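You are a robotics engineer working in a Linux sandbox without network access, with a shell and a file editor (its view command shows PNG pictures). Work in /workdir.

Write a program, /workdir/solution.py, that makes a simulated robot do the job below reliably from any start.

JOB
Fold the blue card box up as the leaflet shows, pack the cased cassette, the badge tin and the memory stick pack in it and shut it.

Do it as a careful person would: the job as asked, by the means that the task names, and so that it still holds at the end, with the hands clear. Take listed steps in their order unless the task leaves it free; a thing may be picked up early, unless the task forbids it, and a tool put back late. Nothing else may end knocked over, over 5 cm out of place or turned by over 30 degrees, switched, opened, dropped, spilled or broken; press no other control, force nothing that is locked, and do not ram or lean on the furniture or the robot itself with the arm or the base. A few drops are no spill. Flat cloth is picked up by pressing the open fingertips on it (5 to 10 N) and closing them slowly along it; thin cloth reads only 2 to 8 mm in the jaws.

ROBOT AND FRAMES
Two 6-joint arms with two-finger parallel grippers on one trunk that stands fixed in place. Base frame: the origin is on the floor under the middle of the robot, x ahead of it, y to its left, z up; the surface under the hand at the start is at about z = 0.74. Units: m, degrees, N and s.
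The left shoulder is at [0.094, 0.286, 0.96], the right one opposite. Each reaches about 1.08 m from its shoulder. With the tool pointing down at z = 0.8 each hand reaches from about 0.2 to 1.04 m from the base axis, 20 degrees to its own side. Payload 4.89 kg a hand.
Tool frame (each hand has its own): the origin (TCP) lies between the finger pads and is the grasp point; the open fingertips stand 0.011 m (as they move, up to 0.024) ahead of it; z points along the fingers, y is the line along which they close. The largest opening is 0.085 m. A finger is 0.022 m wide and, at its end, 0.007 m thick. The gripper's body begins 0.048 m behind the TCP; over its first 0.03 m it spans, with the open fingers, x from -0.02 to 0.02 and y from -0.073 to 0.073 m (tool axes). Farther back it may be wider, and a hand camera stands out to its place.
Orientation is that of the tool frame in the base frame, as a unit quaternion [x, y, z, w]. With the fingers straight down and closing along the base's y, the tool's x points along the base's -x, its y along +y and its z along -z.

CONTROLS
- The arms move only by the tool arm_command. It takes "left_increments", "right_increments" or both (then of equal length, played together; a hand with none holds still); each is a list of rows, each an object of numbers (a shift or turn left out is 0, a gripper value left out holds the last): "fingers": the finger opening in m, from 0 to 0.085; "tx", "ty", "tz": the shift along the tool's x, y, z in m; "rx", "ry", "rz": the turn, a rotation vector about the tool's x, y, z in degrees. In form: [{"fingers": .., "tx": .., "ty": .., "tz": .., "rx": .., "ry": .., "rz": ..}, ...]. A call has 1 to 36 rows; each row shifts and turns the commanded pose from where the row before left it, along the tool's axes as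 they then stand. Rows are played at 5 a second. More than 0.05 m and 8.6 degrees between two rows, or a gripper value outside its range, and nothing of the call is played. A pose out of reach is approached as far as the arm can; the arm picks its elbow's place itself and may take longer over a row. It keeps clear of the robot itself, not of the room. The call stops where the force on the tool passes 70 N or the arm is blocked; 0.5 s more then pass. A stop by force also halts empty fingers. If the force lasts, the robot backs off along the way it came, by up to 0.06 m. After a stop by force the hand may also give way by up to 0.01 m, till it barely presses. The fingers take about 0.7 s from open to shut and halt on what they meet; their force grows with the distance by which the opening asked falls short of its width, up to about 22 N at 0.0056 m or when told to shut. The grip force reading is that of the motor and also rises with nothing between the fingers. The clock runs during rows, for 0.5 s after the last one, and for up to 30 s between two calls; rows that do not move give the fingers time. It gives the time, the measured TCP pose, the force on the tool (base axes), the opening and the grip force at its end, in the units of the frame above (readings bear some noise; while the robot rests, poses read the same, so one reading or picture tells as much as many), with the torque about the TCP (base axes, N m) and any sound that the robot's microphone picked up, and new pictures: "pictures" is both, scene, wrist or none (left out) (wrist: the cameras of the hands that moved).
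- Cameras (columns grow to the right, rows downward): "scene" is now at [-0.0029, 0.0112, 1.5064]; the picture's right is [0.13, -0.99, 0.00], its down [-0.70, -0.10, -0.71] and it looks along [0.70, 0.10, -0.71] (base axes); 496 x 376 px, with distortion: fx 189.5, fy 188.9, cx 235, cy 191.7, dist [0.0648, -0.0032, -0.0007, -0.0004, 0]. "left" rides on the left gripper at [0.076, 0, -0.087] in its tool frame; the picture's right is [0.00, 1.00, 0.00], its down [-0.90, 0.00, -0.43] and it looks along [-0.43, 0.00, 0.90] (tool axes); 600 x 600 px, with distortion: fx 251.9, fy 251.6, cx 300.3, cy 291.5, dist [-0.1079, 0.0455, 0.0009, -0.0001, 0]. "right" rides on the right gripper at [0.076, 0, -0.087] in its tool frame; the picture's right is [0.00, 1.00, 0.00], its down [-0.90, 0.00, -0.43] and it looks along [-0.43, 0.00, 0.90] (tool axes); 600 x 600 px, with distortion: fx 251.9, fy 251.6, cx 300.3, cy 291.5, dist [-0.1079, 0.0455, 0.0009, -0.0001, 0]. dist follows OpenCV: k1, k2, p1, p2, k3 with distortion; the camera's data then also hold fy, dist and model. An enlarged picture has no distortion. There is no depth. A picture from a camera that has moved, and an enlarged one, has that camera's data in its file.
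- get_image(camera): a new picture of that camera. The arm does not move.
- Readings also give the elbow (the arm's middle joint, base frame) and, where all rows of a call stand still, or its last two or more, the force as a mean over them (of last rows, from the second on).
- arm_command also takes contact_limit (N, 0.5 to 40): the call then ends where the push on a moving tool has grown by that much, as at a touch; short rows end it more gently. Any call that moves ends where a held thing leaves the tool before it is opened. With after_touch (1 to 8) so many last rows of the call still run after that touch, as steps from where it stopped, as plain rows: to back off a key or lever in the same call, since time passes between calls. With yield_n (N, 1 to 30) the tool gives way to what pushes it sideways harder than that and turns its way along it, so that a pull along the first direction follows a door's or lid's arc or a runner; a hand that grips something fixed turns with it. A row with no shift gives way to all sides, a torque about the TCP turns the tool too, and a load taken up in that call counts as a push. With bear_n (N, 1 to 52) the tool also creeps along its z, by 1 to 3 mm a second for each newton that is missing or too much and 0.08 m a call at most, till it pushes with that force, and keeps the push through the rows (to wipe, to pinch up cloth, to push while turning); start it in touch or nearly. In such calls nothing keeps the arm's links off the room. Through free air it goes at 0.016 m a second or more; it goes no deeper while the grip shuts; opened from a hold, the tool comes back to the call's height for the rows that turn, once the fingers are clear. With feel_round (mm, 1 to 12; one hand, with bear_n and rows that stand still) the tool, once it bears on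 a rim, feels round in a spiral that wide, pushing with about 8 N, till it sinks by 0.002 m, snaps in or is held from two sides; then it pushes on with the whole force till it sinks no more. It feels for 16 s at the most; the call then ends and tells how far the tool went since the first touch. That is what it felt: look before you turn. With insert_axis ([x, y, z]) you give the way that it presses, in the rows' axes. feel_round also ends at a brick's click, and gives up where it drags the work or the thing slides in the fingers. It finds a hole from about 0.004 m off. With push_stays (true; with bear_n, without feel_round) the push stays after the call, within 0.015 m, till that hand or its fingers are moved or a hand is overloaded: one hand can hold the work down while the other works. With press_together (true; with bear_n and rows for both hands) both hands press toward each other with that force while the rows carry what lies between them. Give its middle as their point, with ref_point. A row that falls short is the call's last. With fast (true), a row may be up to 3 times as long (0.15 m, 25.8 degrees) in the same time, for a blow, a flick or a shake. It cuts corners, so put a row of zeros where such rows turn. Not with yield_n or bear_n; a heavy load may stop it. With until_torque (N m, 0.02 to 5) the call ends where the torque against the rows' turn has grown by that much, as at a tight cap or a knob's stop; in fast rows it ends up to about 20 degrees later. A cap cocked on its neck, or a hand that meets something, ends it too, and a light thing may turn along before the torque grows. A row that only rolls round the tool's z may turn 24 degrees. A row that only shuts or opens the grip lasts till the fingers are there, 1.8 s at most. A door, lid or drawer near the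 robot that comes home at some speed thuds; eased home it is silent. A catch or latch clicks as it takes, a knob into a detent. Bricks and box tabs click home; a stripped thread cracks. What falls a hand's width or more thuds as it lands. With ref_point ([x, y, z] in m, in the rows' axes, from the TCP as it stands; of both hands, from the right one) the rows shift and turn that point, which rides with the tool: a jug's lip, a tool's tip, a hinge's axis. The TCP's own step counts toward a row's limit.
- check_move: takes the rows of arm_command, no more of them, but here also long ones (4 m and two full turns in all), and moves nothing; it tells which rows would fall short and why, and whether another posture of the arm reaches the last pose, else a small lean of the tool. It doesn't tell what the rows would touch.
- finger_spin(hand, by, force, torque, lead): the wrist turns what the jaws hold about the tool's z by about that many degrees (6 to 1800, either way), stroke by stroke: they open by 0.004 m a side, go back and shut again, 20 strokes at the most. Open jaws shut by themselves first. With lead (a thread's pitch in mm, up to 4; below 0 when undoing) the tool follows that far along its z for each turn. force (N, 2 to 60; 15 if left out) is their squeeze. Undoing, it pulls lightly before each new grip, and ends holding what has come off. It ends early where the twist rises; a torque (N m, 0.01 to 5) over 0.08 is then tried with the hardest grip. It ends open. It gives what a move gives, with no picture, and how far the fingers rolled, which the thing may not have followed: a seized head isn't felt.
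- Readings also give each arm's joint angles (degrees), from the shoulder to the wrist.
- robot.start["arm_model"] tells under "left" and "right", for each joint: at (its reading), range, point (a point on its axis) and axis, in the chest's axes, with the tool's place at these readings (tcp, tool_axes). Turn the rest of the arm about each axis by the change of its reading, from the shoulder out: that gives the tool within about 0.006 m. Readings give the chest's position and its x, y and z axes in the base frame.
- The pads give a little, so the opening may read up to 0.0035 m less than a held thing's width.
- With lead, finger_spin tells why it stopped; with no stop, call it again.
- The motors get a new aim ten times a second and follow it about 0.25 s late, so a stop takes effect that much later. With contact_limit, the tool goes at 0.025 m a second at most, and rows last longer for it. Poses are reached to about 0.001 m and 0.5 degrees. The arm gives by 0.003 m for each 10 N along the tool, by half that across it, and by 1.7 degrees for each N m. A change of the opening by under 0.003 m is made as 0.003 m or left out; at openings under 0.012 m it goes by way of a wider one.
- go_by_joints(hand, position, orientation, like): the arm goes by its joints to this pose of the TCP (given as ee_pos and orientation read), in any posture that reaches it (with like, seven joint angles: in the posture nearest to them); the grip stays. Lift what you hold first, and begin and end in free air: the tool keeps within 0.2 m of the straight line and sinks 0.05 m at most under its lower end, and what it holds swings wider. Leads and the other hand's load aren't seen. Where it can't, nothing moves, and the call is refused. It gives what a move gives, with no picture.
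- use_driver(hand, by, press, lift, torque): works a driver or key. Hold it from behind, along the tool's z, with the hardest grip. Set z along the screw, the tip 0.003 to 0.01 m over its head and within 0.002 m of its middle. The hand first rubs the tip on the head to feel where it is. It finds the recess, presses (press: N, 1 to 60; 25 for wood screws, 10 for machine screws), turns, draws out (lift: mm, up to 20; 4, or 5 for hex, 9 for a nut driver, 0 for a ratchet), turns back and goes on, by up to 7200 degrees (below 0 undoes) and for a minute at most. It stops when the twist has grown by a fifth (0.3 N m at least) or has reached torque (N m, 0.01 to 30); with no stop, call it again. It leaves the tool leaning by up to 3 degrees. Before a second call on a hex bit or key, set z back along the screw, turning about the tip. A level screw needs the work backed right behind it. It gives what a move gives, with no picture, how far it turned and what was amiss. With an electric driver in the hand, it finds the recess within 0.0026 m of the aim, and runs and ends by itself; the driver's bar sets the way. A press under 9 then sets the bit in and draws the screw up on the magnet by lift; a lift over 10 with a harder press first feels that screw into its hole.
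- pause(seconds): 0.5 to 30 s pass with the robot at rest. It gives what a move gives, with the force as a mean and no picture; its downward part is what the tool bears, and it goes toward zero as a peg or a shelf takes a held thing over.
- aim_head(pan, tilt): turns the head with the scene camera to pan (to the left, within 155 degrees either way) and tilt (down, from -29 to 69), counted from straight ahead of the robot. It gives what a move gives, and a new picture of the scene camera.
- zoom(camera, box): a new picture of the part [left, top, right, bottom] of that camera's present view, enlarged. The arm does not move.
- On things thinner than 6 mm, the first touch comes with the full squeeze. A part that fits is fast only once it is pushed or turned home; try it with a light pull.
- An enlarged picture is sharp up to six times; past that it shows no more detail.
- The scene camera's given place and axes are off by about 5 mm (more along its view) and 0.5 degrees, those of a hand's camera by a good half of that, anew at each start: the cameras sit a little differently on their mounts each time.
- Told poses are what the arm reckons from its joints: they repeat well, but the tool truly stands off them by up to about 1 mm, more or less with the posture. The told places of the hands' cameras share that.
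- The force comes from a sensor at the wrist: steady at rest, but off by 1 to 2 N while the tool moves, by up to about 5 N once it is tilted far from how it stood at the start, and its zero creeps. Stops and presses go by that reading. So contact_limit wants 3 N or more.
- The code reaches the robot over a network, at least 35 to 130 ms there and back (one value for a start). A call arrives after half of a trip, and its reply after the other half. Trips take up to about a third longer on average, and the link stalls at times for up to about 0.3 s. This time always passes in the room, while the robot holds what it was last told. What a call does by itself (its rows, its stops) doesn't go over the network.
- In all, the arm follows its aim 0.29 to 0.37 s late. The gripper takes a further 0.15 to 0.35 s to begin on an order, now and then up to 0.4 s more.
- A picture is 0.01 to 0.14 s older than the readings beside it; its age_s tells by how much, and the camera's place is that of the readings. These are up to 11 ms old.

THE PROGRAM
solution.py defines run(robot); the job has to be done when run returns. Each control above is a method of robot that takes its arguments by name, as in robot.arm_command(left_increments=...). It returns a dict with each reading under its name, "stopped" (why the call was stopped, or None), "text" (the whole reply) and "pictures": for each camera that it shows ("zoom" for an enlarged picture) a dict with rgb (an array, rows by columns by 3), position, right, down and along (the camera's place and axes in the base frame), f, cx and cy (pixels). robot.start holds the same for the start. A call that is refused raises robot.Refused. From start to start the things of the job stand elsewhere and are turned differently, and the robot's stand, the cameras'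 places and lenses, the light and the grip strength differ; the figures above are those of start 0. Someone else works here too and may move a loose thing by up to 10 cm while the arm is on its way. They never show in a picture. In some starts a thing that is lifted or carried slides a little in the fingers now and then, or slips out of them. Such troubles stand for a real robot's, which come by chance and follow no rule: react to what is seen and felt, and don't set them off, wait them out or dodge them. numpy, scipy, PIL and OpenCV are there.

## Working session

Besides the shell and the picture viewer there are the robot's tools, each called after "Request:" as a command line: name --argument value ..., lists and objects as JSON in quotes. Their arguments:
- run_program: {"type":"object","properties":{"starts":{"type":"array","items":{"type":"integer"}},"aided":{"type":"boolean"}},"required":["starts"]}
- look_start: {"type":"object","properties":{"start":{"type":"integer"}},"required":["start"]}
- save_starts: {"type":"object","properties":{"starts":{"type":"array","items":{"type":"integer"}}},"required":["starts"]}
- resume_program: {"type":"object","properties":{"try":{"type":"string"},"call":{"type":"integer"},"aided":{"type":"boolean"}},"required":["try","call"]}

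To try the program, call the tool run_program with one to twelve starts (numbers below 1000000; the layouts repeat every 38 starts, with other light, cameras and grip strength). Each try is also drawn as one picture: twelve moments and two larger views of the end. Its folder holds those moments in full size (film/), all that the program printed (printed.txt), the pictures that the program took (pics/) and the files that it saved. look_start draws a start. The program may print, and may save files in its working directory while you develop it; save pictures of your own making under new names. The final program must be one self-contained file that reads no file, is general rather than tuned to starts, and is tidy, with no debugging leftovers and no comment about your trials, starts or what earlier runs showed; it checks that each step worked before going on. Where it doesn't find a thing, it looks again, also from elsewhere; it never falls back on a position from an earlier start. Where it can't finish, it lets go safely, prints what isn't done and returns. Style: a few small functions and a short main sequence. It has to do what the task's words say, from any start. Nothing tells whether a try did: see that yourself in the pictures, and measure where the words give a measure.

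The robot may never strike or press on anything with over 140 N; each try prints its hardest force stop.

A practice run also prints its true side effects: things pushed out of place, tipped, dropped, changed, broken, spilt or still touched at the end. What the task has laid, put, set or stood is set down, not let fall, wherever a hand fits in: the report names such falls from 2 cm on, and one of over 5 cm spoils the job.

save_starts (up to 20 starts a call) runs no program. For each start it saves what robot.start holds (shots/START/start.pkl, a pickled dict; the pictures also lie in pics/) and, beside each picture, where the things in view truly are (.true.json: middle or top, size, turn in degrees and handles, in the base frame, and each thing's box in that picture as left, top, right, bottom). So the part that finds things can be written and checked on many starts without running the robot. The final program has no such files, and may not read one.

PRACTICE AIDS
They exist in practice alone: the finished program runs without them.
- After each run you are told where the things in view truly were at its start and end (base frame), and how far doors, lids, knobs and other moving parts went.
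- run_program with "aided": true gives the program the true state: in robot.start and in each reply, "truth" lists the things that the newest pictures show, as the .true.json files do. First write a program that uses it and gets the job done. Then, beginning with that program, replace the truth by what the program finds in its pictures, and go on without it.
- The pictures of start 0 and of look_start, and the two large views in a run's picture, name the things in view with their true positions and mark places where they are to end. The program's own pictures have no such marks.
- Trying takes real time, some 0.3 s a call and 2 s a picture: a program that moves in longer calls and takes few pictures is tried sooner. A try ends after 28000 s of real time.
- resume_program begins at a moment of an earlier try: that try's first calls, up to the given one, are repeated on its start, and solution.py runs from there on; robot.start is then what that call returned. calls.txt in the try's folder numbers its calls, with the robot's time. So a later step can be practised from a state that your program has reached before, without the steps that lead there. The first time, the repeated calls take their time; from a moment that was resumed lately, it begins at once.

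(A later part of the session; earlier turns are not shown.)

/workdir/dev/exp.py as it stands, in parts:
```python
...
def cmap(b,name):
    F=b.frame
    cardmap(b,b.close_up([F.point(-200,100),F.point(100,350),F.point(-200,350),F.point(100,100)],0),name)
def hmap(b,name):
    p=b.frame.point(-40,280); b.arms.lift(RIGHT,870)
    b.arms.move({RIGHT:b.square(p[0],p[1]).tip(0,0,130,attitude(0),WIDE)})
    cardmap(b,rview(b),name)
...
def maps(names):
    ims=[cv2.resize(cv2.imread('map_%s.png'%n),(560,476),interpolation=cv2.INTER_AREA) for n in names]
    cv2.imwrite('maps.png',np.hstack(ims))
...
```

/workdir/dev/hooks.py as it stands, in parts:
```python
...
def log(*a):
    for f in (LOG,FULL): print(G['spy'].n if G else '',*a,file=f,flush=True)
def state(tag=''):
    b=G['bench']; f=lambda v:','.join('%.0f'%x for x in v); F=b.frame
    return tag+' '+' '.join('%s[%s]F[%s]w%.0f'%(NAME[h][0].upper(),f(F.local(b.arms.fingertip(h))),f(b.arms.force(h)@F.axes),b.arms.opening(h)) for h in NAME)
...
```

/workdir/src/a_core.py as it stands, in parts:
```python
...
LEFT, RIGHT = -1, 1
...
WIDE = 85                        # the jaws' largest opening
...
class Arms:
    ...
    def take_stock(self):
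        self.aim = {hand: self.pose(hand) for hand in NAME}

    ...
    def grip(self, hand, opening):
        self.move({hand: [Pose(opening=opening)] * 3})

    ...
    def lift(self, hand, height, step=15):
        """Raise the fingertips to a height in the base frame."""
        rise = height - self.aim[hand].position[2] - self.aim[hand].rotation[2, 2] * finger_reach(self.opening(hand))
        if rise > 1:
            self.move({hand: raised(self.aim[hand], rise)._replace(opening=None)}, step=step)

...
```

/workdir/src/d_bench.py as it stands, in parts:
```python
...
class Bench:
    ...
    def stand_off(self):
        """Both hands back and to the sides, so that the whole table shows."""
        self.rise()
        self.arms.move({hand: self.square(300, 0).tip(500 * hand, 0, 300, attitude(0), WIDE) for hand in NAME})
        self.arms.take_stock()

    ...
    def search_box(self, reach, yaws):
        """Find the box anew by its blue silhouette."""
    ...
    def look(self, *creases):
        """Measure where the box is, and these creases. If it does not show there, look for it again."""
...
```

```bash
cd /workdir; cat src/i_lid.py src/j_pack.py; cat dev/all.sh dev/final.sh dev/mk.py dev/hooks.py dev/exp_free.py dev/fl.py
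```

```text
# ------------------------------------------------------------------ the lid

LID_X = 509                      # where the base's middle is while the lid's flaps are folded: both arms reach them
LID = 143.2                      # the lid's length


def fold_back(bench):
    """crease the back wall by tipping the tray over it"""
    arms = bench.arms

    def stroke(over, wait):
        if not pinch_side(bench, 20, 35):
            return
        frame, tilt, over = bench.square(LID_X, working_y(bench)), bench.box['base'], min(over, 94)
        hold = frame.tip(-10, 112, 8, attitude(-90, 30, 125))
        arms.move({RIGHT: wall_pose(frame, tilt, 20, 35)}, step=15)
        bench.box.update(x=LID_X, y=working_y(bench), yaw=-90.0)
        arms.move({LEFT: [frame.tip(-120, 110, 170, attitude(-90)), raised(hold, 80)]})
        arms.press(LEFT, hold, 22)
        arms.move({RIGHT: [wall_pose(frame, a, 20, 35) for a in np.linspace(tilt, over, 20)]})
        arms.wait(wait)
        arms.move({RIGHT: [wall_pose(frame, a, 20, 35) for a in np.linspace(over, 56, 7)]})
        arms.grip(RIGHT, 40)
        arms.move({RIGHT: wall_pose(frame, 56, 100, 35)})
        arms.move({LEFT: raised(hold, 6)}, step=5)
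        arms.move({LEFT: frame.tip(-60, 160, 130, attitude(-90, 30, 125))})

    bend(bench, 'base', 36, 92, 10, stroke)


def fold_lid_flaps(bench):
    """fold the lid's wings and flap, and stand the tray on its floor again"""
    for hand in (RIGHT, LEFT):
        wing = NAME[hand] + ' wing'
        bend(bench, wing, 42, 95, 1, raise_panel(bench, wing, hand, 37, 28))
    bend(bench, 'flap', 78, 142, 10, raise_panel(bench, 'flap', RIGHT, 37.8, 28, 10, 28))
    for _ in range(3):
        bench.look('base')
        if pinch_side(bench, 20, 20):
            tilt, x = bench.box['base'], max(574, bench.edge + 95)
            bench.arms.move({RIGHT: [wall_pose(bench.frame, a, 20, 20) for a in np.linspace(tilt, 0, 9)]})
            bench.arms.move({RIGHT: wall_pose(bench.square(x, working_y(bench)), 0, 20, 20)}, step=15)
            bench.arms.grip(RIGHT, 40)
            bench.box.update({'x': x, 'y': working_y(bench), 'yaw': -90.0, 'base': 0.0, 'back wall': tilt})
            return bench.look('back wall')
    raise Trouble('the tipped tray could not be taken hold of')


def lid_axes(back, lid):
    """The middle of the lid's crease, the way along the lid and its outer normal, in the box's frame."""
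    return (np.array([0, 76.5 + 45.8 * cos(back), 1.5 + 45.8 * sin(back)]),
            np.array([0, cos(back + lid), sin(back + lid)]), np.array([0, sin(back + lid), -cos(back + lid)]))


def behind_lid(frame, back, lid, u=58, clear=0):
    """The shut right fingers hanging behind the lid's end."""
    crease, along, _ = lid_axes(back, lid)
    radius = LID - 23 / along[2]
    return frame.tip(u, crease[1] + max(LID * along[1], radius * along[1]) + 11.5 + clear,
                     crease[2] + radius * along[2] - clear / 2, attitude(0, 5, 90))


def astride_lid(frame, hand, lid, out=0, up=0):
    """Open jaws across a side of the lid: one fingertip on the lid, the other pad on the wing."""
    crease, along, normal = lid_axes(90, lid)
    opening, outward_axis = 56, hand * X * sin(18) + normal * cos(18)
    z, x = -outward_axis * cos(30) - along * sin(30), along * cos(30) - outward_axis * sin(30)
    across, tips = normal * sin(18) - hand * X * cos(18), z * finger_reach(opening)
    place = np.linalg.solve([normal, across, along], [
        normal @ (crease - tips - across * opening / 2 - x * FINGER) + 1.5,
        across @ (crease + hand * X * 94.5 + normal * 0.5) + opening / 2, along @ (crease - tips) + 100])
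    return Pose(frame.point(*place + hand * X * out + normal * up),
                frame.axes @ np.column_stack([x, np.cross(z, x), z]), opening)


def raise_lid(bench):
    """Stand the back wall up and bring the lid forward, until both hands are astride it."""
    arms, frame, back, lid = bench.arms, bench.frame, bench.box['back wall'], bench.box['lid']

    def steadying(clear):
        return frame.tip(-20, -78 - clear * sin(35), 48 + clear * cos(35), attitude(0, 35, 270))

    arms.move({LEFT: steadying(60), RIGHT: frame.tip(180, 110, 190, attitude(0, 5, 90))})
    arms.move({LEFT: steadying(6), RIGHT: behind_lid(frame, back, lid, 180, 20)})
    arms.move({LEFT: steadying(-4)}, step=3)
    arms.move({RIGHT: behind_lid(frame, back, lid, 58, 20)}, step=20)
    arms.move({RIGHT: [behind_lid(frame, a, lid) for a in np.linspace(back - 5, 90, 12)]
               + [behind_lid(frame, 90, a) for a in np.linspace(lid, 40, 11)]}, step=8)
    arms.wait(3)
    arms.move({RIGHT: behind_lid(frame, 90, 30)}, step=6)
    arms.move({LEFT: steadying(40)}, step=10)
    arms.move({LEFT: [frame.tip(-170, -90, 130, attitude(0, 25, 180), 56), astride_lid(frame, LEFT, 30, 70, 30),
                      astride_lid(frame, LEFT, 30, 26, 15)]})
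    arms.move({LEFT: astride_lid(frame, LEFT, 30, 26)}, step=4)
    arms.move({RIGHT: behind_lid(frame, 90, 15)}, step=10)
    arms.move({RIGHT: [astride_lid(frame, RIGHT, 30, 40, 30), astride_lid(frame, RIGHT, 30, 26, 15)]})
    arms.move({RIGHT: astride_lid(frame, RIGHT, 30, 26)}, step=4)


def tuck_wings(bench):
    """Press the wings in and lower them between the walls; False if they catch. The right hand stays on the lid."""
    arms, frame = bench.arms, bench.frame

    def both(stages, **options):
        return arms.move({hand: [astride_lid(frame, hand, *stage) for stage in stages] for hand in NAME},
                         step=4, **options)

    both([(30, 0), (30, -5)])
    if both([(lid, -5) for lid in range(33, 55, 3)], limit=12):
        both([(30, -5), (30, 26), (30, 40, 50)])
        return False
    both([(56, 5), (60, 16), (68, 16)])
    arms.move({LEFT: [astride_lid(frame, LEFT, 68, 20, 15), astride_lid(frame, LEFT, 68, 50, 60)]}, step=20)
    return True


def tuck_flap(bench):
    """The left fingers guide the flap behind the front wall while the right hand presses the lid home."""
    arms, frame = bench.arms, bench.frame
    arms.move({LEFT: [poking(frame, -30, -130, 110, 35), poking(frame, -30, -85, 72, 35)]}, step=20)
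    arms.move({LEFT: poking(frame, -30, -64, 70, 35)}, step=3)
    jammed = arms.move({RIGHT: [astride_lid(frame, RIGHT, lid, 16) for lid in (71, 74, 77, 80)],
                        LEFT: [poking(frame, -30, -64, z, 35) for z in (66, 62, 61, 61)]}, step=4, limit=12)
    arms.move({LEFT: poking(frame, -30, -110, 90, 35)}, step=10)
    if not jammed and not arms.move({RIGHT: [astride_lid(frame, RIGHT, lid, 16) for lid in (84, 88, 92.5)]},
                                    step=4, limit=15):
        arms.wait(10)
    arms.move({RIGHT: raised(arms.aim[RIGHT], 20)}, step=4)


def shut_lid(bench):
    """shut the lid with its wings and flap inside"""
    bench.look('back wall')
    for _ in range(4):
        raise_lid(bench)
        if tuck_wings(bench):
            tuck_flap(bench)
            bench.box.update(dict.fromkeys(carried_by('back wall'), 90.0))
        bench.step_aside()
        bench.arms.wait(10)
        bench.look('back wall', 'lid')
        if min(bench.box['back wall'], bench.box['lid']) > 85:
            return
    raise Trouble('the lid does not stay shut')


# ------------------------------------------------------------------ packing

BERTHS = {CASSETTE: (43, 6, 90), TIN: (-41, 34, 90), PACK: (-41, -25, 0)}     # u, v and yaw in the box


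def put_in(bench, thing):
    """Carry a thing over the wall and lay it in its berth. A standing cassette is leaned over and let down."""
    arms, frame, pose = bench.arms, bench.frame, holding(thing)
    u, v, yaw = BERTHS[thing.name]
    roll = 58 if thing.size[2] > RIM else 0
    berth, yaw = frame.point(80 if roll else u, v, CARD), frame.yaw + yaw
    if not pick_up(bench, thing):
        return
    near = berth + unit(thing.place - berth) * min(np.linalg.norm(thing.place - berth), 230)
    if carry(bench, thing.name, [pose(near, thing.yaw, LOW), pose(near, thing.yaw, RIM + 15),
                                 pose(berth, yaw, RIM + 15, roll=roll)]):
        arms.move({LEFT: pose(berth, yaw, 14, roll=roll)}, step=5, limit=6)
        arms.move({LEFT: pose(berth, yaw, -3, roll=roll)}, step=1.5, limit=4)
        down = arms.aim[LEFT]
        if roll:
            arms.move({LEFT: [raised(down, lift)._replace(opening=opening) for opening, lift in
                              ((30, 1), (45, 1), (60, 2), (72, 3), (WIDE, 5)) for _ in range(3)]})
            arms.move({LEFT: down._replace(position=down.position + 5 * Z - 7 * frame.axes[:, 0])}, step=3)
        else:
            arms.grip(LEFT, thing.size[1] + 9)
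        bench.last_seen[thing.name] = frame.point(u, v, CARD)
    bench.rise()


def is_packed(bench, thing):
    """Does the thing lie low and within the walls?"""
    corners = bench.frame.local(thing.place + thing_solid(thing.name, thing.size) @ turn(Z, thing.yaw).T)
    return thing.size[2] < 40 and (np.abs(corners[:, :2] - [0, 3]) < [95, 73]).all()


def pack(bench, name):
    for _ in range(7):
        thing = bench.seen_from_above(name, bench.last_seen[name]) or bench.locate(name)
        if is_packed(bench, thing):
            return
        put_in(bench, thing)
        bench.look()
    raise Trouble('the %s could not be laid in the box' % name)


def pack_things(bench):
    """pack the cassette, the tin and the memory stick pack"""
    for name in 2 * list(BERTHS):                # the second round finds them all still in
        pack(bench, name)
#!/bin/bash
cd /workdir; python3 dev/mk.py $(sed -n '/^STEPS/,/)/p' src/z_main.py | tr -d '\n ' | sed 's/STEPS=(//; s/)//')
#!/bin/bash
cd /workdir; cat src/[a-z]_*.py > solution.py; python3 -m py_compile solution.py && wc -l solution.py; python3 -m pyflakes solution.py 2>/dev/null
import sys,glob,pickle,base64
# mk.py step1,step2,... [runno]   (with runno: resume before step1)
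ALL='survey free_blank make_room bring_blank fold_sides fold_ears crease_inner_wall fold_front fold_back fold_lid_flaps pack_things shut_lid'.split()
a=sys.argv[1]
if ':' in a:
    i,j=a.split(':'); todo=ALL[ALL.index(i) if i else 0:ALL.index(j)+1 if j else None]
    if j and j!=ALL[-1]: nxt=ALL[ALL.index(j)+1]; todo=todo+[nxt+'?']
else: todo=a.split(',')
src=''.join(open(f).read() for f in sorted(glob.glob('/workdir/src/[a-y]_*.py')))
n,st=0,''
if len(sys.argv)>2:
    r,_,s=sys.argv[2].partition('_'); d=glob.glob('/workdir/runs/%03d_start%s'%(int(r),s or '*'))[0]
    n,S=pickle.load(open(d+'/state_%s.pkl'%(sys.argv[3] if len(sys.argv)>3 else todo[0]),'rb')); st=base64.b64encode(pickle.dumps(S)).decode(); print('resume',d.split('/')[-1],'call',n)
extra=''
if todo[-1].endswith('?'):
    todo[-1]=todo[-1][:-1]; extra='\ndef %s(b): pass\n'%todo[-1]
import os
ex=open('/workdir/dev/exp.py').read() if os.environ.get('EXP') else ''
open('/workdir/solution.py','w').write(src+'\nCALL0=%d\nSTATE=%r\nTODO=%r\n'%(n,st,todo)+open('/workdir/dev/hooks.py').read()+ex+extra)

# ---- dev only
import sys, pickle, base64, time, functools
np.set_printoptions(precision=1, suppress=True, linewidth=200)
SHORT=lambda n:''.join(w[0] for w in n.split()) if ' ' in n else n
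class Spy:
    def __init__(s,robot): s.r=robot; s.start=robot.start; s.Refused=robot.Refused; s.n=CALL0; s.T={}; s.t=0
    def __getattr__(s,k):
        def call(**kw):
            r=getattr(s.r,k)(**kw); s.n+=1; s.t=r.get('time_s',s.t)
            if 'truth' in r and r.get('pictures'): s.T={t['name']:t for t in r['truth']}
            if r.get('stopped') and 'as much as was asked' not in r['stopped']: log('  STOP',r['stopped'][:90])
            for l in r['text'].split('\n'):
                if l.startswith('heard'): log('  ',l)
                elif k=='arm_command' and not r.get('stopped') and l.strip() and not l.startswith(('left_','right_','time_s','chest','head pan','stops so','left joints','right joints','stopped','truth')): log('  NOTE',l[:200])
            return r
        return call
LOG=open('log.txt','w'); FULL=open('full.txt','w'); G={}
def log(*a):
    for f in (LOG,FULL): print(G['spy'].n if G else '',*a,file=f,flush=True)
def state(tag=''):
    b=G['bench']; f=lambda v:','.join('%.0f'%x for x in v); F=b.frame
    return tag+' '+' '.join('%s[%s]F[%s]w%.0f'%(NAME[h][0].upper(),f(F.local(b.arms.fingertip(h))),f(b.arms.force(h)@F.axes),b.arms.opening(h)) for h in NAME)
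def truth_line(b):
    T=G['spy'].T; t=T.get('blue card box'); x=b.box
    s='%.1f,%.1f,%.1f'%(x['x'],x['y'],x['yaw'])
    if t: s+=' T(%d,%d,%d,%d)'%(round(t['centre'][0]*1000),round(t['centre'][1]*1000),t['yaw'],t['tilt'])
    for n in PANELS:
        u=T.get('blue card box '+n.replace('wing','lid wing').replace('flap','lid flap')); tv=u['now'] if u else None
        if n in G.get('cr',()) or (tv is not None and abs(tv-x[n])>4): s+=' %s=%.0f'%(SHORT(n),x[n])+('/%.0f'%tv if tv is not None else '')
    return s
def peek(tag):
    b=G['bench']; b.close_up(panel_corners(b.box),50); T=G['spy'].T; t=T.get('blue card box')
    log(state(tag),'|',t and '%d,%d,%d,%d'%(round(t['centre'][0]*1000),round(t['centre'][1]*1000),t['yaw'],t['tilt']),*['%s=%.0f'%(SHORT(n[14:]),u['now']) for n,u in sorted(T.items()) if n.startswith('blue card box ') and 'now' in u and (not G.get('show') or SHORT(n[14:]) in G['show'])])
def wrap(owner,name,after):
    fn=owner[name] if isinstance(owner,dict) else getattr(owner,name)
    @functools.wraps(fn)
    def w(*a,**k):
        r=fn(*a,**k); after(r,*a,**k); return r
    owner.__setitem__(name,w) if isinstance(owner,dict) else setattr(owner,name,w)
def _ag(r,*a,**k): G['ag']=r
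wrap(globals(),'agreement',_ag)
_meas=Bench.measure; _cu=Bench.close_up
def _cu2(b,*a): G['view']=_cu(b,*a); return G['view']
Bench.close_up=_cu2
def _meas2(b,cr,reaches):
    before=dict(b.box); r=_meas(b,cr,reaches)
    if cr or not r: pickle.dump((G['view'].picture,dict(b.mounts),before,cr,reaches,G['spy'].T),open('m%03d.pkl'%G['spy'].n,'wb'))
    return r
Bench.measure=_meas2
def _m(r,b,cr,*a): G['cr']=cr; log('look' if r else 'LOOK FAILED','%.2f'%(G['ag'][0]/max(G['ag'][1],1)),truth_line(b))
wrap(Bench,'measure',_m)
wrap(Bench,'calibrate',lambda r,b:log('calibrated',truth_line(b),b.mounts['scene'],b.mounts['left'],'z %.1f'%b.box['z']))
wrap(Bench,'find_edge',lambda r,b:log('edge',b.edge))
def _s(r,b,name,place,*a):
    t=G['spy'].T.get(name); log('above',name[:5],r and '%.2f %s %s %.0f'%(r.score,r.size,r.place[:2],r.yaw),'T',t and (np.array(t['centre'])*1000,t['yaw'],t['tilt']),'' if r else place)
wrap(Bench,'seen_from_above',_s)
wrap(Arms,'move',lambda r,a,*x,**k:print(G['spy'].n,state(sys._getframe(2).f_code.co_name+':%d'%sys._getframe(2).f_lineno),r or '',file=FULL,flush=True))
wrap(globals(),'pick_up',lambda r,b,t,*a:log('pick',r,'w%.1f'%b.arms.opening(LEFT)))
def run(robot):
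    import traceback
    G['spy']=spy=Spy(robot); G['bench']=b=Bench(spy)
    steps=[globals()[n] for n in TODO]
    if STATE:
        S=pickle.loads(base64.b64decode(STATE)); pic=S.pop('pic'); b.arms.aim=S.pop('aim'); b.arms.aim={h:Pose(*p) for h,p in b.arms.aim.items()}; b.slack=PLACE; b.__dict__.update(S); b.scene=View({**pic,'rgb':np.zeros((376,496,3),np.uint8)},'scene',b.mounts)
    for st in steps:
        log('==',st.__name__,'t=%.0f'%spy.t)
        if b.scene: pickle.dump((spy.n,{**{k:v for k,v in b.__dict__.items() if k not in('robot','arms','scene')},'pic':{k:v for k,v in b.scene.picture.items() if k!='rgb'},'aim':{h:tuple(p) for h,p in b.arms.aim.items()}}),open('state_%s.pkl'%st.__name__,'wb'))
        try: st(b)
        except Exception as e:
            log('FAILED',traceback.format_exc()[-700:]); print('FAILED in',st.__name__,repr(e)); return
    log('done t=%.0f'%spy.t)
def stop(b): pass
def shirt(b,tag=''):
    b.close_up([b.spot(580,-720),b.spot(860,-230)],10); T=G['spy'].T; t=T.get('teal t-shirt'); x=T.get('blue card box')
    s=''
    if t:
        P=np.array([t['centre']]+t['own_corners']+[t['neck']])*1000
        if 'P0' not in G: G['P0']=P; log('shirt0',P[:,:2].ravel())
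        s=str((P-G['P0'])[0,:2])+str(np.linalg.norm(P-G['P0'],axis=1)[1:])
    log('shirt',tag,s,x and (x['centre'][:2],x['yaw']),*['%s=%.0f/z%.0f'%(SHORT(n[14:]),u['now'],1000*u['centre'][2]) for n,u in sorted(T.items()) if n.startswith('blue card box ') and 'now' in u and (abs(u['now'])>2 or u['centre'][2]>0.7435)])
def safe(f,*a,**k):
    try: return f(*a,**k)
    except Trouble as e: log('TROUBLE',str(e)[:70],state())
def hz(b,hand,p,half):
    b.mounts.setdefault('right',np.zeros(6))
    v=View(b.robot.get_image(camera=NAME[hand])['pictures'][NAME[hand]],NAME[hand],b.mounts)
    c=np.clip(v.project(p),half,600-half)
    b.robot.zoom(camera=NAME[hand],box=[int(x) for x in (*(c-half),*(c+half))])
def cardmap(b,view,name,z=4):
    F=b.frame; us,vs=np.arange(-260,140,0.5),np.arange(400,60,-0.5)
    P=F.origin+np.stack(np.broadcast_arrays(us[None],vs[:,None],z),-1)@F.axes.T
    im=np.uint8(np.clip(sample(view.picture['rgb'],view.project(P)),0,255))
    for _,o in PANELS.values(): cv2.polylines(im,[np.int32(np.column_stack([(o[:,0]+260)*2,(400-o[:,1])*2]))],True,(255,255,0),1)
    cv2.imwrite('map_%s.png'%name,im[...,::-1])
def rview(b):
    b.mounts.setdefault('right',np.zeros(6))
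    return View(b.robot.get_image(camera='right')['pictures']['right'],'right',b.mounts)
def cmap(b,name):
    F=b.frame
    cardmap(b,b.close_up([F.point(-200,100),F.point(100,350),F.point(-200,350),F.point(100,100)],0),name)
def hmap(b,name):
    p=b.frame.point(-40,280); b.arms.lift(RIGHT,870)
    b.arms.move({RIGHT:b.square(p[0],p[1]).tip(0,0,130,attitude(0),WIDE)})
    cardmap(b,rview(b),name)
def fs(b,z):
    F=b.frame; f=lambda v:','.join('%.0f'%x for x in v)
    return 'R[%s] F[%s] w%.1f LF[%s]'%(f(F.local(b.arms.fingertip(RIGHT))),f((b.arms.force(RIGHT)-z)@F.axes),b.arms.opening(RIGHT),f(b.arms.force(LEFT)@F.axes))
def pull_test(b,hold_uv,pinch_uv,angle,path,opening=75,hold_force=35,zpinch=CARD+0.5,fmax=48,lean=8):
    arms=b.arms; F=b.frame
    line=Frame(F.point(*pinch_uv),F.yaw+angle)
    hold=b.square(*F.point(*hold_uv)[:2]).tip(0,0,CARD+5,attitude(-90,35,200),0)
    arms.move({LEFT:raised(hold,60)})
    arms.press(LEFT,hold,hold_force)
    held=attitude(90,lean,0)
    at=lambda u,v,z,o=None:line.tip(u,v,z,held,o,0)
    arms.move({RIGHT:[at(0,0,140,opening),at(0,0,60)]}); z=arms.force(RIGHT)
    arms.move({RIGHT:at(0,0,zpinch)},step=5); log('down',fs(b,z))
    arms.grip(RIGHT,0); log('pinched',fs(b,z))
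    for p in path:
        safe(arms.move,{RIGHT:at(*p)},step=3); log(fs(b,z))
        if np.linalg.norm(arms.force(RIGHT)-z)>fmax or arms.opening(RIGHT)<0.7: break
    return at,z,hold
def maps(names):
    ims=[cv2.resize(cv2.imread('map_%s.png'%n),(560,476),interpolation=cv2.INTER_AREA) for n in names]
    cv2.imwrite('maps.png',np.hstack(ims))
def sweep(b,at,z,anchor,r,dirs,target=20,rmax=160):
    arms=b.arms
    for az,el in dirs:
        way=np.array([cos(el)*cos(az),cos(el)*sin(az),sin(el)])
        for k in range(4):
            safe(arms.move,{RIGHT:at(*(np.array(anchor)+r*way))},step=3)
            T=np.linalg.norm(arms.force(RIGHT)-z)
            if T>0.8*target or arms.opening(RIGHT)<0.7 or r>=rmax: break
            r+=min(10,(target-T)/1.5)
        log('az%d el%d r%.0f T%.0f'%(az,el,r,T),fs(b,z))
        if T>1.2*target: r-=(T-target)/2
        if arms.opening(RIGHT)<0.7 or r>=rmax: break
    return r
def side(b,name,p):
    v=b.close_up([p+d for d in (X*110,-X*110,Y*130,-Y*130,Z*110)],0); cv2.imwrite('map_%s.png'%name,v.picture['rgb'][...,::-1])
def lift_test(b,hold_uv,pinch_uv,angle,hover,path,opening=60,zpinch=CARD,fmax=40,lean=12,shots=()):
    arms=b.arms; F=b.frame
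    line=Frame(F.point(*pinch_uv),F.yaw+angle)
    hold=b.square(*F.point(*hold_uv)[:2]).tip(0,0,CARD+5,attitude(-90,35,200),0)
    arms.move({LEFT:[raised(hold,60),raised(hold,hover)]})
    held=attitude(90,lean,0)
    at=lambda u,v,z,o=None:line.tip(u,v,z,held,o,0)
    arms.move({RIGHT:[at(0,0,140,opening),at(0,0,60)]}); z=arms.force(RIGHT)
    arms.move({RIGHT:at(0,0,zpinch)},step=5); log('down',fs(b,z))
    arms.grip(RIGHT,0); log('pinched',fs(b,z))
    for k,p in enumerate(path):
        safe(arms.move,{RIGHT:at(*p)},step=3); log(fs(b,z))
        if k in shots: side(b,'s%d'%k,line.origin)
        if np.linalg.norm(arms.force(RIGHT)-z)>fmax or arms.opening(RIGHT)<0.7 or np.linalg.norm(arms.force(LEFT))>58: break
    side(b,'a',line.origin)
    return at,z,hold
def bite_test(b,hold_uv,pinch_uv,angle,path,opening=80,hold_force=52,fmax=52,spin=0,lean=8,shots=(),zp=3):
    arms=b.arms; F=b.frame
    line=Frame(F.point(*pinch_uv),F.yaw+angle)
    hold=b.square(*F.point(*hold_uv)[:2]).tip(0,0,CARD+5,attitude(-90,35,200),0)
    arms.move({LEFT:raised(hold,60)})
    arms.press(LEFT,hold,20)
    held=attitude(spin,lean,0)
    at=lambda u,v,z,o=None:line.tip(u,v,z,held,o,0)
    arms.move({RIGHT:[at(0,0,160,opening),at(0,0,80)]}); z=arms.force(RIGHT)
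    arms.move({RIGHT:at(0,0,zp-6)},step=5,limit=18); log('down',fs(b,z))
    arms.move({RIGHT:[at(0,0,zp+k,o) for k,o in ((-6,70),(-5,60),(-3,50),(-2,40),(-1,30),(0,20),(0,10),(0,0),(0,0),(0,0))]}); log('pinched',fs(b,z))
    arms.move({RIGHT:at(0,0,10)},step=5)
    arms.push(LEFT,arms.aim[LEFT],-Z,hold_force-20); log('held',fs(b,z))
    for k,p in enumerate(path):
        safe(arms.move,{RIGHT:at(*p)},step=3); log(fs(b,z))
        if k in shots: side(b,'s%d'%k,line.origin)
        if np.linalg.norm(arms.force(RIGHT)-z)>fmax or arms.opening(RIGHT)<0.7 or np.linalg.norm(arms.force(LEFT))>64: break
    side(b,'a',line.origin)
    return at,z,hold
def finish(b,at,back=0):
    arms=b.arms
    arms.move({RIGHT:at(back,0,15)},step=8); arms.grip(RIGHT,80); arms.lift(RIGHT,900); arms.lift(LEFT,900); b.look(); hmap(b,'b'); maps('ab')
def peel_test(b,pinch_uv,hold_uv,hover,zs,opening=55,fmax=50,shots=(),lean=55):
    arms=b.arms; F=b.frame; p=F.point(*pinch_uv); a=p-shoulder(p)
    line=Frame(p,np.degrees(np.arctan2(a[1],a[0]))); h=line.local(F.point(*hold_uv))
    at=lambda u,v,z,l,o=None:line.tip(u,v,z,attitude(0,l,0),o,0)
    hold=lambda back,z:line.tip(h[0]-back,h[1],z+CARD+FINGER*sin(35),attitude(-90,35,180),WIDE)
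    arms.move({LEFT:hold(90,70),RIGHT:[at(0,0,160,5,opening),at(0,0,70,5)]}); z=arms.force(RIGHT)
    arms.move({RIGHT:at(0,0,CARD-3,5)},step=5); log('down',fs(b,z))
    arms.move({RIGHT:[at(0,0,CARD-o/20,5,o) for o in range(opening-10,-1,-9)]}); arms.grip(RIGHT,0); log('pinched',fs(b,z))
    arms.move({RIGHT:[at(0,0,20,5),at(5,0,35,lean)]},step=5); z=arms.force(RIGHT)*0+z; log('leaned',fs(b,z))
    arms.move({LEFT:[hold(50,45),hold(0,40)]},step=10); arms.move({LEFT:hold(0,hover)},step=4); log('held',fs(b,z))
    out=[]
    for k,zz in enumerate(zs):
        safe(arms.move,{RIGHT:at(h[0]+8,h[1],zz,lean)},step=3); T=np.linalg.norm(arms.force(RIGHT)-z)
        out.append('%d:%.0f/%.0f/w%.1f'%(zz,T,np.linalg.norm(arms.force(LEFT)),arms.opening(RIGHT)))
        if k in shots: side(b,'s%d'%k,line.origin)
        if T>fmax or arms.opening(RIGHT)<0.7 or np.linalg.norm(arms.force(LEFT))>60: break
    log(*out); side(b,'a',line.origin)
    arms.move({RIGHT:at(h[0]+25,h[1],50,lean)},step=6); arms.move({LEFT:[hold(0,40),hold(60,70)]},step=10)
    arms.move({RIGHT:at(10,0,20,5)},step=8); arms.grip(RIGHT,70); arms.lift(RIGHT,900); b.look(); b.stand_off(); cmap(b,'b')
def level_test(b,seam_uv,angle,bite,hold_back,tmax=50,travel_max=170,hold_force=56,opening=70,wig=25):
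    arms=b.arms; F=b.frame; line=Frame(F.point(*seam_uv),F.yaw+angle); way=line.axes[:,0]
    hold=b.square(*line.point(-hold_back,0)[:2]).tip(0,0,CARD+3,attitude(-90,20,200))
    jaws=lambda t,z,o=None,a=0:line.tip(bite+t,a,z,attitude(0,8,0),o,0)
    arms.move({LEFT:raised(hold,90),RIGHT:jaws(0,160,opening)}); arms.press(LEFT,hold,20)
    arms.move({RIGHT:jaws(0,80)}); zero=arms.force(RIGHT)
    arms.move({RIGHT:jaws(0,-4)},step=5,limit=14); log('down',fs(b,zero))
    arms.move({RIGHT:[jaws(0,3-o/11,o) for o in range(opening-10,-1,-10)]}); arms.grip(RIGHT,0); log('pinched',fs(b,zero))
    arms.move({RIGHT:jaws(0,8)},step=5); arms.push(LEFT,arms.aim[LEFT],-Z,hold_force-20)
    t,out,top,side_=0,[],0,1; L0=arms.fingertip(LEFT)
    for k in range(45):
        T=(zero-arms.force(RIGHT))@way; top=max(top,T); a=0
        if arms.opening(RIGHT)<0.7 or t>travel_max or (top>20 and T<4): break
        if T>tmax-8: side_=-side_; a=wig*side_; t+=(tmax-T)/3
        else: t+=np.clip((tmax+4-T)/2,3,14)
        safe(arms.move,{RIGHT:jaws(t,7,None,a)},step=4)
        out.append('%.0f%s:%.0f'%(t,' <>'[int(np.sign(a))].strip(),(zero-arms.force(RIGHT))@way)+('(w%.0f L%.0f,%.0f)'%(arms.opening(RIGHT),arms.force(LEFT)@way,arms.force(LEFT)[2]) if k%4==0 else ''))
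        if np.linalg.norm(arms.force(LEFT))>67: break
    log(*out); side(b,'a',line.point(40,0))
    arms.move({RIGHT:jaws(max(t-70,0),15)},step=6); arms.grip(RIGHT,WIDE); arms.lift(RIGHT,880); arms.move({LEFT:raised(hold,8)},step=3)
    b.look(); b.stand_off(); cmap(b,'b')
print=lambda *a,**k: log(*a) if 'file' not in k else __import__('builtins').print(*a,**k)
_sp=shirt_points; MAPS=[]
def truth_shirt(b):
    b.arms.move({RIGHT:b.square(690,-520).tip(0,0,260,attitude(90),WIDE)}); T=b.robot.get_image(camera='right').get('truth',[]); t=[t for t in T if 'shirt' in t['name']]
    b.stand_off()
    if t:
        t=t[0]; P=np.array([t['centre']]+t['own_corners']+[t['neck']])*1000
        if 'P0' not in G: G['P0']=P
        return '%s%s'%((P-G['P0'])[0,:2],np.linalg.norm(P-G['P0'],axis=1)[1:].round())
def shirt_points(b,reach):
    r=_sp(b,reach)
    if reach>100:
        n='f%d'%len(MAPS); MAPS.append(n); v=G['view']
        im=np.uint8(np.clip(v.top_view(v.picture['rgb'],np.arange(960.,450,-1),np.arange(-200.,-800,-1),742),0,255)); cv2.imwrite('map_%s.png'%n,im[...,::-1]); maps(MAPS[1:][-6:] or MAPS)
        G.setdefault('home',r.mean(0)); log('teal',len(r),(r.mean(0)-G['home'])[:2],'T',truth_shirt(b))
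    return r
wrap(globals(),'caught_cloth',lambda r,b:log('caught',len(r),b.frame.local(r).mean(0)[:2] if len(r) else ''))
wrap(globals(),'drag',lambda r,b,s,w:log('drag',s[:2],w))
def after(b): pass
import sys,glob,re,cv2,numpy as np
n=sys.argv[1] if len(sys.argv)>1 else sorted(glob.glob('/workdir/runs/*'))[-1].split('/')[-1][:3]
rows=[]
for d in sorted(glob.glob('/workdir/runs/%s_*'%n)):
    print('#',d.split('/')[-1]); on=False; acc=[]
    for l in open(d+'/log.txt'):
        if '== free_blank' in l: on=True
        if not on or re.match(r'\d+ (above|look |pick)',l): continue
        m=re.match(r'\d+ pull (\S+) (\S+) (\S+)',l)
        if m: acc.append('%.0f:%s'%(float(m[1]),m[2])); w=m[3]; last=l.strip().split('[')[-1]; continue
        if acc: print('  pulls',' '.join(acc),'w',w[:4],'L',last); acc=[]
        print(' ',l.rstrip()[:160])
    im=cv2.imread(d+'/maps.png')
    if im is not None:
        im=cv2.resize(im,None,fx=0.5,fy=0.5,interpolation=cv2.INTER_AREA); rows.append(im)
if rows:
    w=max(r.shape[1] for r in rows); cv2.imwrite('/workdir/pics/m.png',np.vstack([np.pad(r,((0,0),(0,w-r.shape[1]),(0,0))) for r in rows]))
```

```bash
cd /workdir; python3 dev/fl.py 086; cat dev/x.sh dev/l.sh; grep -v "^[0-9]* \(above\|look \|pick\)" runs/082_start48/log.txt | tail -30 | cut -c1-400
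```

```text
# 086_start41
  23 == free_blank t=44
  25 caught 220 [-110.8  254. ]
  29 teal 4619 [0. 0.] T [0. 0.][0. 0. 0. 0. 0.]
  30 caught 219 [-110.8  254. ]
  34 teal 4621 [ 0.1 -0.2] T [0. 0.][0. 0. 0. 0. 0.]
  91 drag [-18.5  52. ] 0
  98 caught 0
  102 teal 4718 [-1.7  3.4] T [0. 2.][1. 0. 0. 5. 1.]
  107 teal 4729 [-1.5  3.2] T [0. 2.][1. 0. 0. 5. 1.]
  109 == after t=205
  109 done t=205
# 086_start46
  23 == free_blank t=43
  25 caught 122 [-28.7 302.5]
  29 teal 4598 [0. 0.] T [0. 0.][0. 0. 0. 0. 0.]
  30 caught 124 [-28.8 302.3]
  34 teal 4609 [-0.2  0. ] T [0. 0.][0. 0. 0. 0. 0.]
  104 drag [-11.1  53.8] 0
  105   STOP stopped in row 3 (left hand): the held thing left the tool; the commanded pose is now the
  112 caught 0
  116 teal 4792 [-2.   6.7] T [-1.  4.][ 3.  2.  1. 13.  4.]
  121 teal 4786 [-1.7  6.7] T [-1.  4.][ 3.  2.  1. 13.  4.]
  123 == after t=233
  123 done t=233
# 086_start48
  23 == free_blank t=41
  25 caught 286 [ 27.4 294.8]
  29 teal 4447 [0. 0.] T [0. 0.][0. 0. 0. 0. 0.]
  30 caught 288 [ 27.3 294.7]
  34 teal 4439 [ 0.2 -0. ] T [0. 0.][0. 0. 0. 0. 0.]
  104 drag [-13.   53.5] 0
  105   STOP stopped in row 3 (left hand): the held thing left the tool; the commanded pose is now the
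  112 caught 267 [ 25.1 294.4]
  116 teal 5174 [-1.8 21.7] T [-1. 13.][ 6.  3.  1. 51.  8.]
  133 drag [-6.7 32.7] 0
  140 caught 267 [ 26.5 294.3]
  144 teal 5593 [-3.9 34. ] T [-3. 20.][ 6.  3.  1. 76. 13.]
  pulls 15:4 30:5 45:6 60:6 75:7 w 6.10 L -10.   2.  52.]
  175 caught 221 [ 20.9 293.5]
  179 teal 5267 [-3.  13.8] T [-4.  3.][13. 19.  5. 61.  6.]
  196   STOP stopped in row 3 (left hand): the held thing left the tool; the commanded pose is now the
  197 drag [-7.  40.3] 0
  204 caught 286 [ 29.1 293. ]
  208 teal 5893 [-11.9  37.7] T [-9. 20.][13. 17.  5. 96. 19.]
  pulls 15:1 30:4 45:6 60:13 75:23 87:29 96:31 104:39 w 3.5 L   1. -22.  48.]
  233   STOP stopped in row 2 (left hand): the force on the tool passed its limit at 70 N (the readings
  233 FAILED t recent call last):
    File "solution.py", line 1546, in run
      try: st(b)
           ~~^^^
    File "solution.py", line 1016, in free_blank
      tug(bench, caught, way)
      ~~~^^^^^^^^^^^^^^^^^^^^
    File "solution.py", line 974, in tug
      arms.move({RIGHT: jaws(travel, 8)}, step=4)
      ~~~~~~~~~^^^^^^^^^^^^^^^^^^^^^^^^^^^^^^^^^^
    File "solution.py", line 1516, in w
      r=fn(*a,**k); after(r,*a,**k); return r
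    File "solution.py", line 210, in move
      raise Trouble('an arm was stopped: ' + stop)
  <run_path>.Trouble: an arm was stopped: stopped in row 2 (left hand): the force on the tool passed its limit at 70 N (the readings are from after the stop); the
  
  233 FAILED in free_blank Trouble('an arm was stopped: stopped in row 2 (left hand): the force on the tool passed its limit at 70 N (the readings are from after 
# 086_start86
  23 == free_blank t=44
  25 caught 289 [ 27.4 294.4]
  29 teal 4303 [0. 0.] T [0. 0.][0. 0. 0. 0. 0.]
  30 caught 286 [ 27.2 294.5]
  34 teal 4294 [-0.   0.1] T [0. 0.][0. 0. 0. 0. 0.]
  127 drag [-12.7  53.5] 0
  134 caught 260 [ 23.8 294.4]
  138 teal 4967 [-1.5 19.3] T [-1. 12.][ 6.  2.  2. 48.  7.]
  155 drag [-8.  34.9] 0
  162 caught 276 [ 24.7 294. ]
  166 teal 5383 [-3.7 32.5] T [-3. 19.][ 6.  2.  2. 74. 13.]
  pulls 15:2 30:4 45:4 60:6 75:5 w 4.8 L -6.  3. 48.]
  196 caught 284 [ 21.1 297.9]
  200 teal 4386 [  6.4 -21. ] T [  5. -19.][22. 32. 18. 37. 18.]
  217 drag [-16.2  75.1] 0
  224 caught 194 [ 25.1 294.7]
  228 teal 5151 [1.8 0.6] T [  4. -13.][21. 32. 17. 32. 17.]
  245 drag [-10.   53.8] 0
  246   STOP stopped in row 3 (left hand): the held thing left the tool; the commanded pose is now the
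  253 caught 231 [ 34.3 295.1]
  257 teal 5133 [1.9 2.7] T [ 2. -3.][21. 29. 16. 24.  5.]
  274 drag [-7.3 52.1] 0
  275   STOP stopped in row 3 (left hand): the held thing left the tool; the commanded pose is now the
  282 caught 248 [ 30.4 293.3]
  286 teal 5767 [-0.  19.1] T [2. 1.][20. 29. 16. 75.  5.]
  303 drag [-4.2 35.8] 0
  310 caught 236 [ 28.7 293.6]
  314 teal 6127 [-5.3 33.1] T [-1. 12.][ 18.  26.  14. 103.  10.]
  pulls 15:4 30:13 45:24 56:12 71:19 84:25 95:33 103:25 114:33 121:38 127:1 w 0.0 L   0. -16.  49.]
  352 caught 159 [ 20.  295.7]
  356 teal 5965 [-3.5 29.2] T [0. 8.][22. 28. 12. 86. 22.]
  pulls 15:4 30:11 45:12 60:20 73:26 83:30 92:0 w 0.0 L   1. -12.  50.]
  379   STOP stopped in row 4 (right hand): the held thing left the tool; the commanded pose is now the
  394 teal 6178 [-3.1 33.3] T [ 0. 10.][22. 28. 12. 83. 33.]
  407 teal 5626 [-3.9 -5.8] T [  2. -25.][43. 52. 30. 43. 34.]
  407 FAILED Traceback (most recent call last):
    File "solution.py", line 1546, in run
      try: st(b)
           ~~^^^
    File "solution.py", line 1020, in free_blank
      raise Trouble('the shirt does not come off the blank')
  <run_path>.Trouble: the shirt does not come off the blank
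  
  407 FAILED in free_blank Trouble('the shirt does not come off the blank')
#!/bin/bash
# x.sh start < exp body
cd /workdir; cp dev/exp_base.py dev/exp.py; cat >> dev/exp.py; EXP=1 python3 dev/mk.py exp ${2:-75}_$1 ${3:-after}
cd /workdir; d=$(ls -d runs/* | tail -1); cat $d/log.txt | cut -c1-700; cp $d/maps.png pics/m.png
98 == exp t=0
106 down R[47,356,14] F[-0,3,8] w82.4 LF[5,-1,21]
107 pinched R[46,354,12] F[1,1,18] w9.6 LF[4,1,20]
111 held R[47,353,14] F[-1,1,7] w9.1 LF[5,1,22]
113 R[46,458,16] F[-0,-7,4] w8.8 LF[5,2,23]
119 second
129 down R[34,346,8] F[0,-1,3] w70.4 LF[5,0,25]
130 pinched R[33,345,5] F[0,-1,0] w4.5 LF[5,0,25]
136 held R[34,344,13] F[0,-0,-1] w4.5 LF[9,-7,55]
137 R[34,353,10] F[1,-5,-1] w4.5 LF[8,-6,55]
138 R[35,358,10] F[-0,-9,-0] w4.8 LF[9,-5,55]
139 R[34,364,10] F[-0,-10,-0] w5.1 LF[7,-2,54]
140 R[34,369,9] F[-0,-16,-1] w5.6 LF[7,0,54]
141 R[35,375,9] F[-1,-18,-1] w5.6 LF[6,4,53]
142 R[34,381,8] F[-0,-21,-1] w4.8 LF[6,4,54]
143 R[33,386,9] F[-0,-26,-1] w5.1 LF[5,9,54]
144 R[34,392,7] F[-1,-30,0] w4.8 LF[4,12,53]
145 R[34,399,7] F[0,-29,0] w4.5 LF[3,16,52]
146 R[33,412,9] F[0,-13,0] w2.4 LF[4,15,53]
147 R[34,417,9] F[0,-19,-0] w2.9 LF[3,15,53]
148 R[33,422,8] F[-0,-24,-0] w2.9 LF[4,16,53]
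149 R[34,428,8] F[-0,-28,1] w2.9 LF[3,17,53]
150 R[34,432,8] F[-1,-33,1] w3.2 LF[3,17,53]
151 R[34,438,8] F[-0,-37,1] w5.1 LF[3,19,52]
152 R[34,444,8] F[0,-39,2] w5.1 LF[2,24,52]
153 R[34,466,9] F[-0,-0,0] w2.4 LF[3,22,52]
154 R[35,473,10] F[0,-1,-0] w2.4 LF[3,21,53]
155 R[34,480,10] F[0,-1,-0] w2.4 LF[3,21,53]
156 R[34,487,9] F[1,-1,0] w2.4 LF[3,20,53]
165 done t=321
```

View /workdir/pics/m.png

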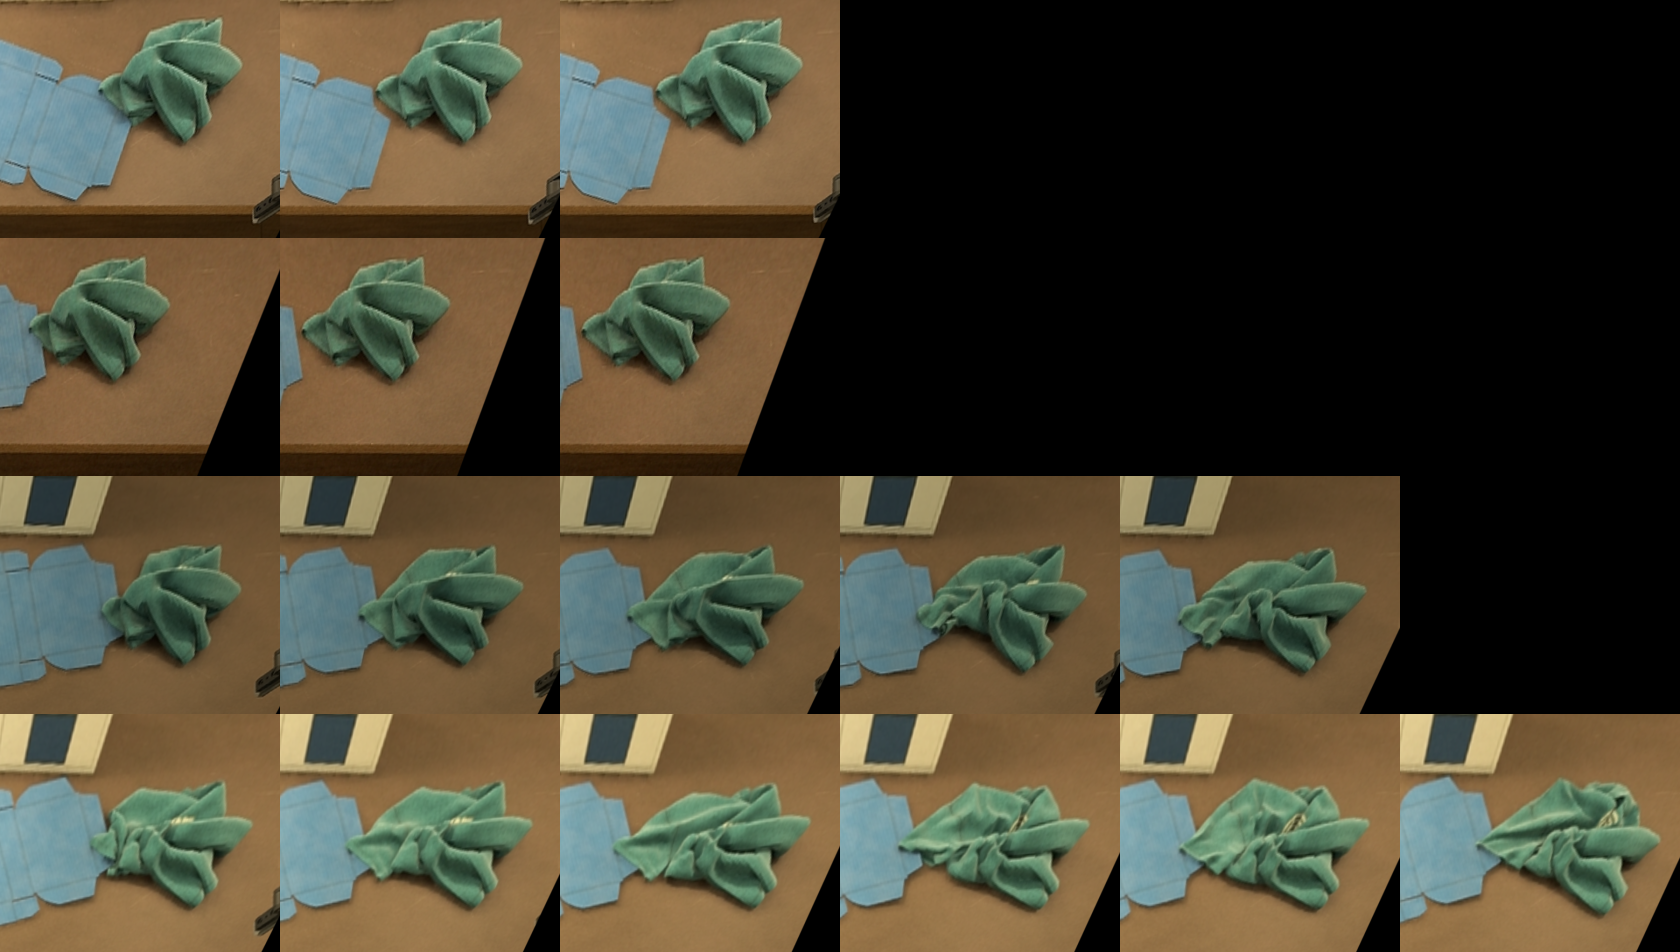

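```bash
cd /workdir; ls runs/086_start48 runs/086_start48/film | head -60; tail -5 runs/086_start48/calls.txt | cut -c1-400; tail -12 runs/086_start48/full.txt | cut -c1-200
```

```text
runs/086_start48:
calls.txt
film
film.png
full.txt
log.txt
map_f0.png
map_f1.png
map_f2.png
map_f3.png
map_f4.png
map_f5.png
maps.png
pics
printed.txt
solution.py
state_free_blank.pkl

runs/086_start48/film:
00_0s.png
01_24s.png
02_42s.png
03_68s.png
04_94s.png
05_123s.png
06_145s.png
07_187s.png
08_228s.png
09_303s.png
10_361s.png
11_456s.png
229 450.9 s arm_command
230 452.2 s arm_command
231 453.5 s arm_command
232 454.8 s arm_command
233 456.1 s arm_command
    tug(bench, caught, way)
    ~~~^^^^^^^^^^^^^^^^^^^^
  File "solution.py", line 974, in tug
    arms.move({RIGHT: jaws(travel, 8)}, step=4)
    ~~~~~~~~~^^^^^^^^^^^^^^^^^^^^^^^^^^^^^^^^^^
  File "solution.py", line 1516, in w
    r=fn(*a,**k); after(r,*a,**k); return r
  File "solution.py", line 210, in move
    raise Trouble('an arm was stopped: ' + stop)
<run_path>.Trouble: an arm was stopped: stopped in row 2 (left hand): the force on the tool passed its limit at 70 N (the readings are from after the stop); the commanded pose is now the measured one

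233 FAILED in free_blank Trouble('an arm was stopped: stopped in row 2 (left hand): the force on the tool passed its limit at 70 N (the readings are from after the stop); the commanded pose is now the
```

```bash
cd /workdir; cp dev/exp_base.py dev/exp.py; cat >> dev/exp.py <<'EOF'
def exp(b):
    log(b.arms.reply['text'][:900])
    b.arms.take_stock()
    log(state())
    b.arms.grip(RIGHT,WIDE); b.arms.lift(RIGHT,880); b.arms.lift(LEFT,880)
    b.stand_off(); b.search_box(350, range(0,360,3)); b.look(); b.stand_off(); cmap(b,'a'); hmap(b,'b'); maps('ab')
EOF
EXP=1 python3 dev/mk.py exp 86_48 free_blank
```

```text
resume 086_start48 call 23
```

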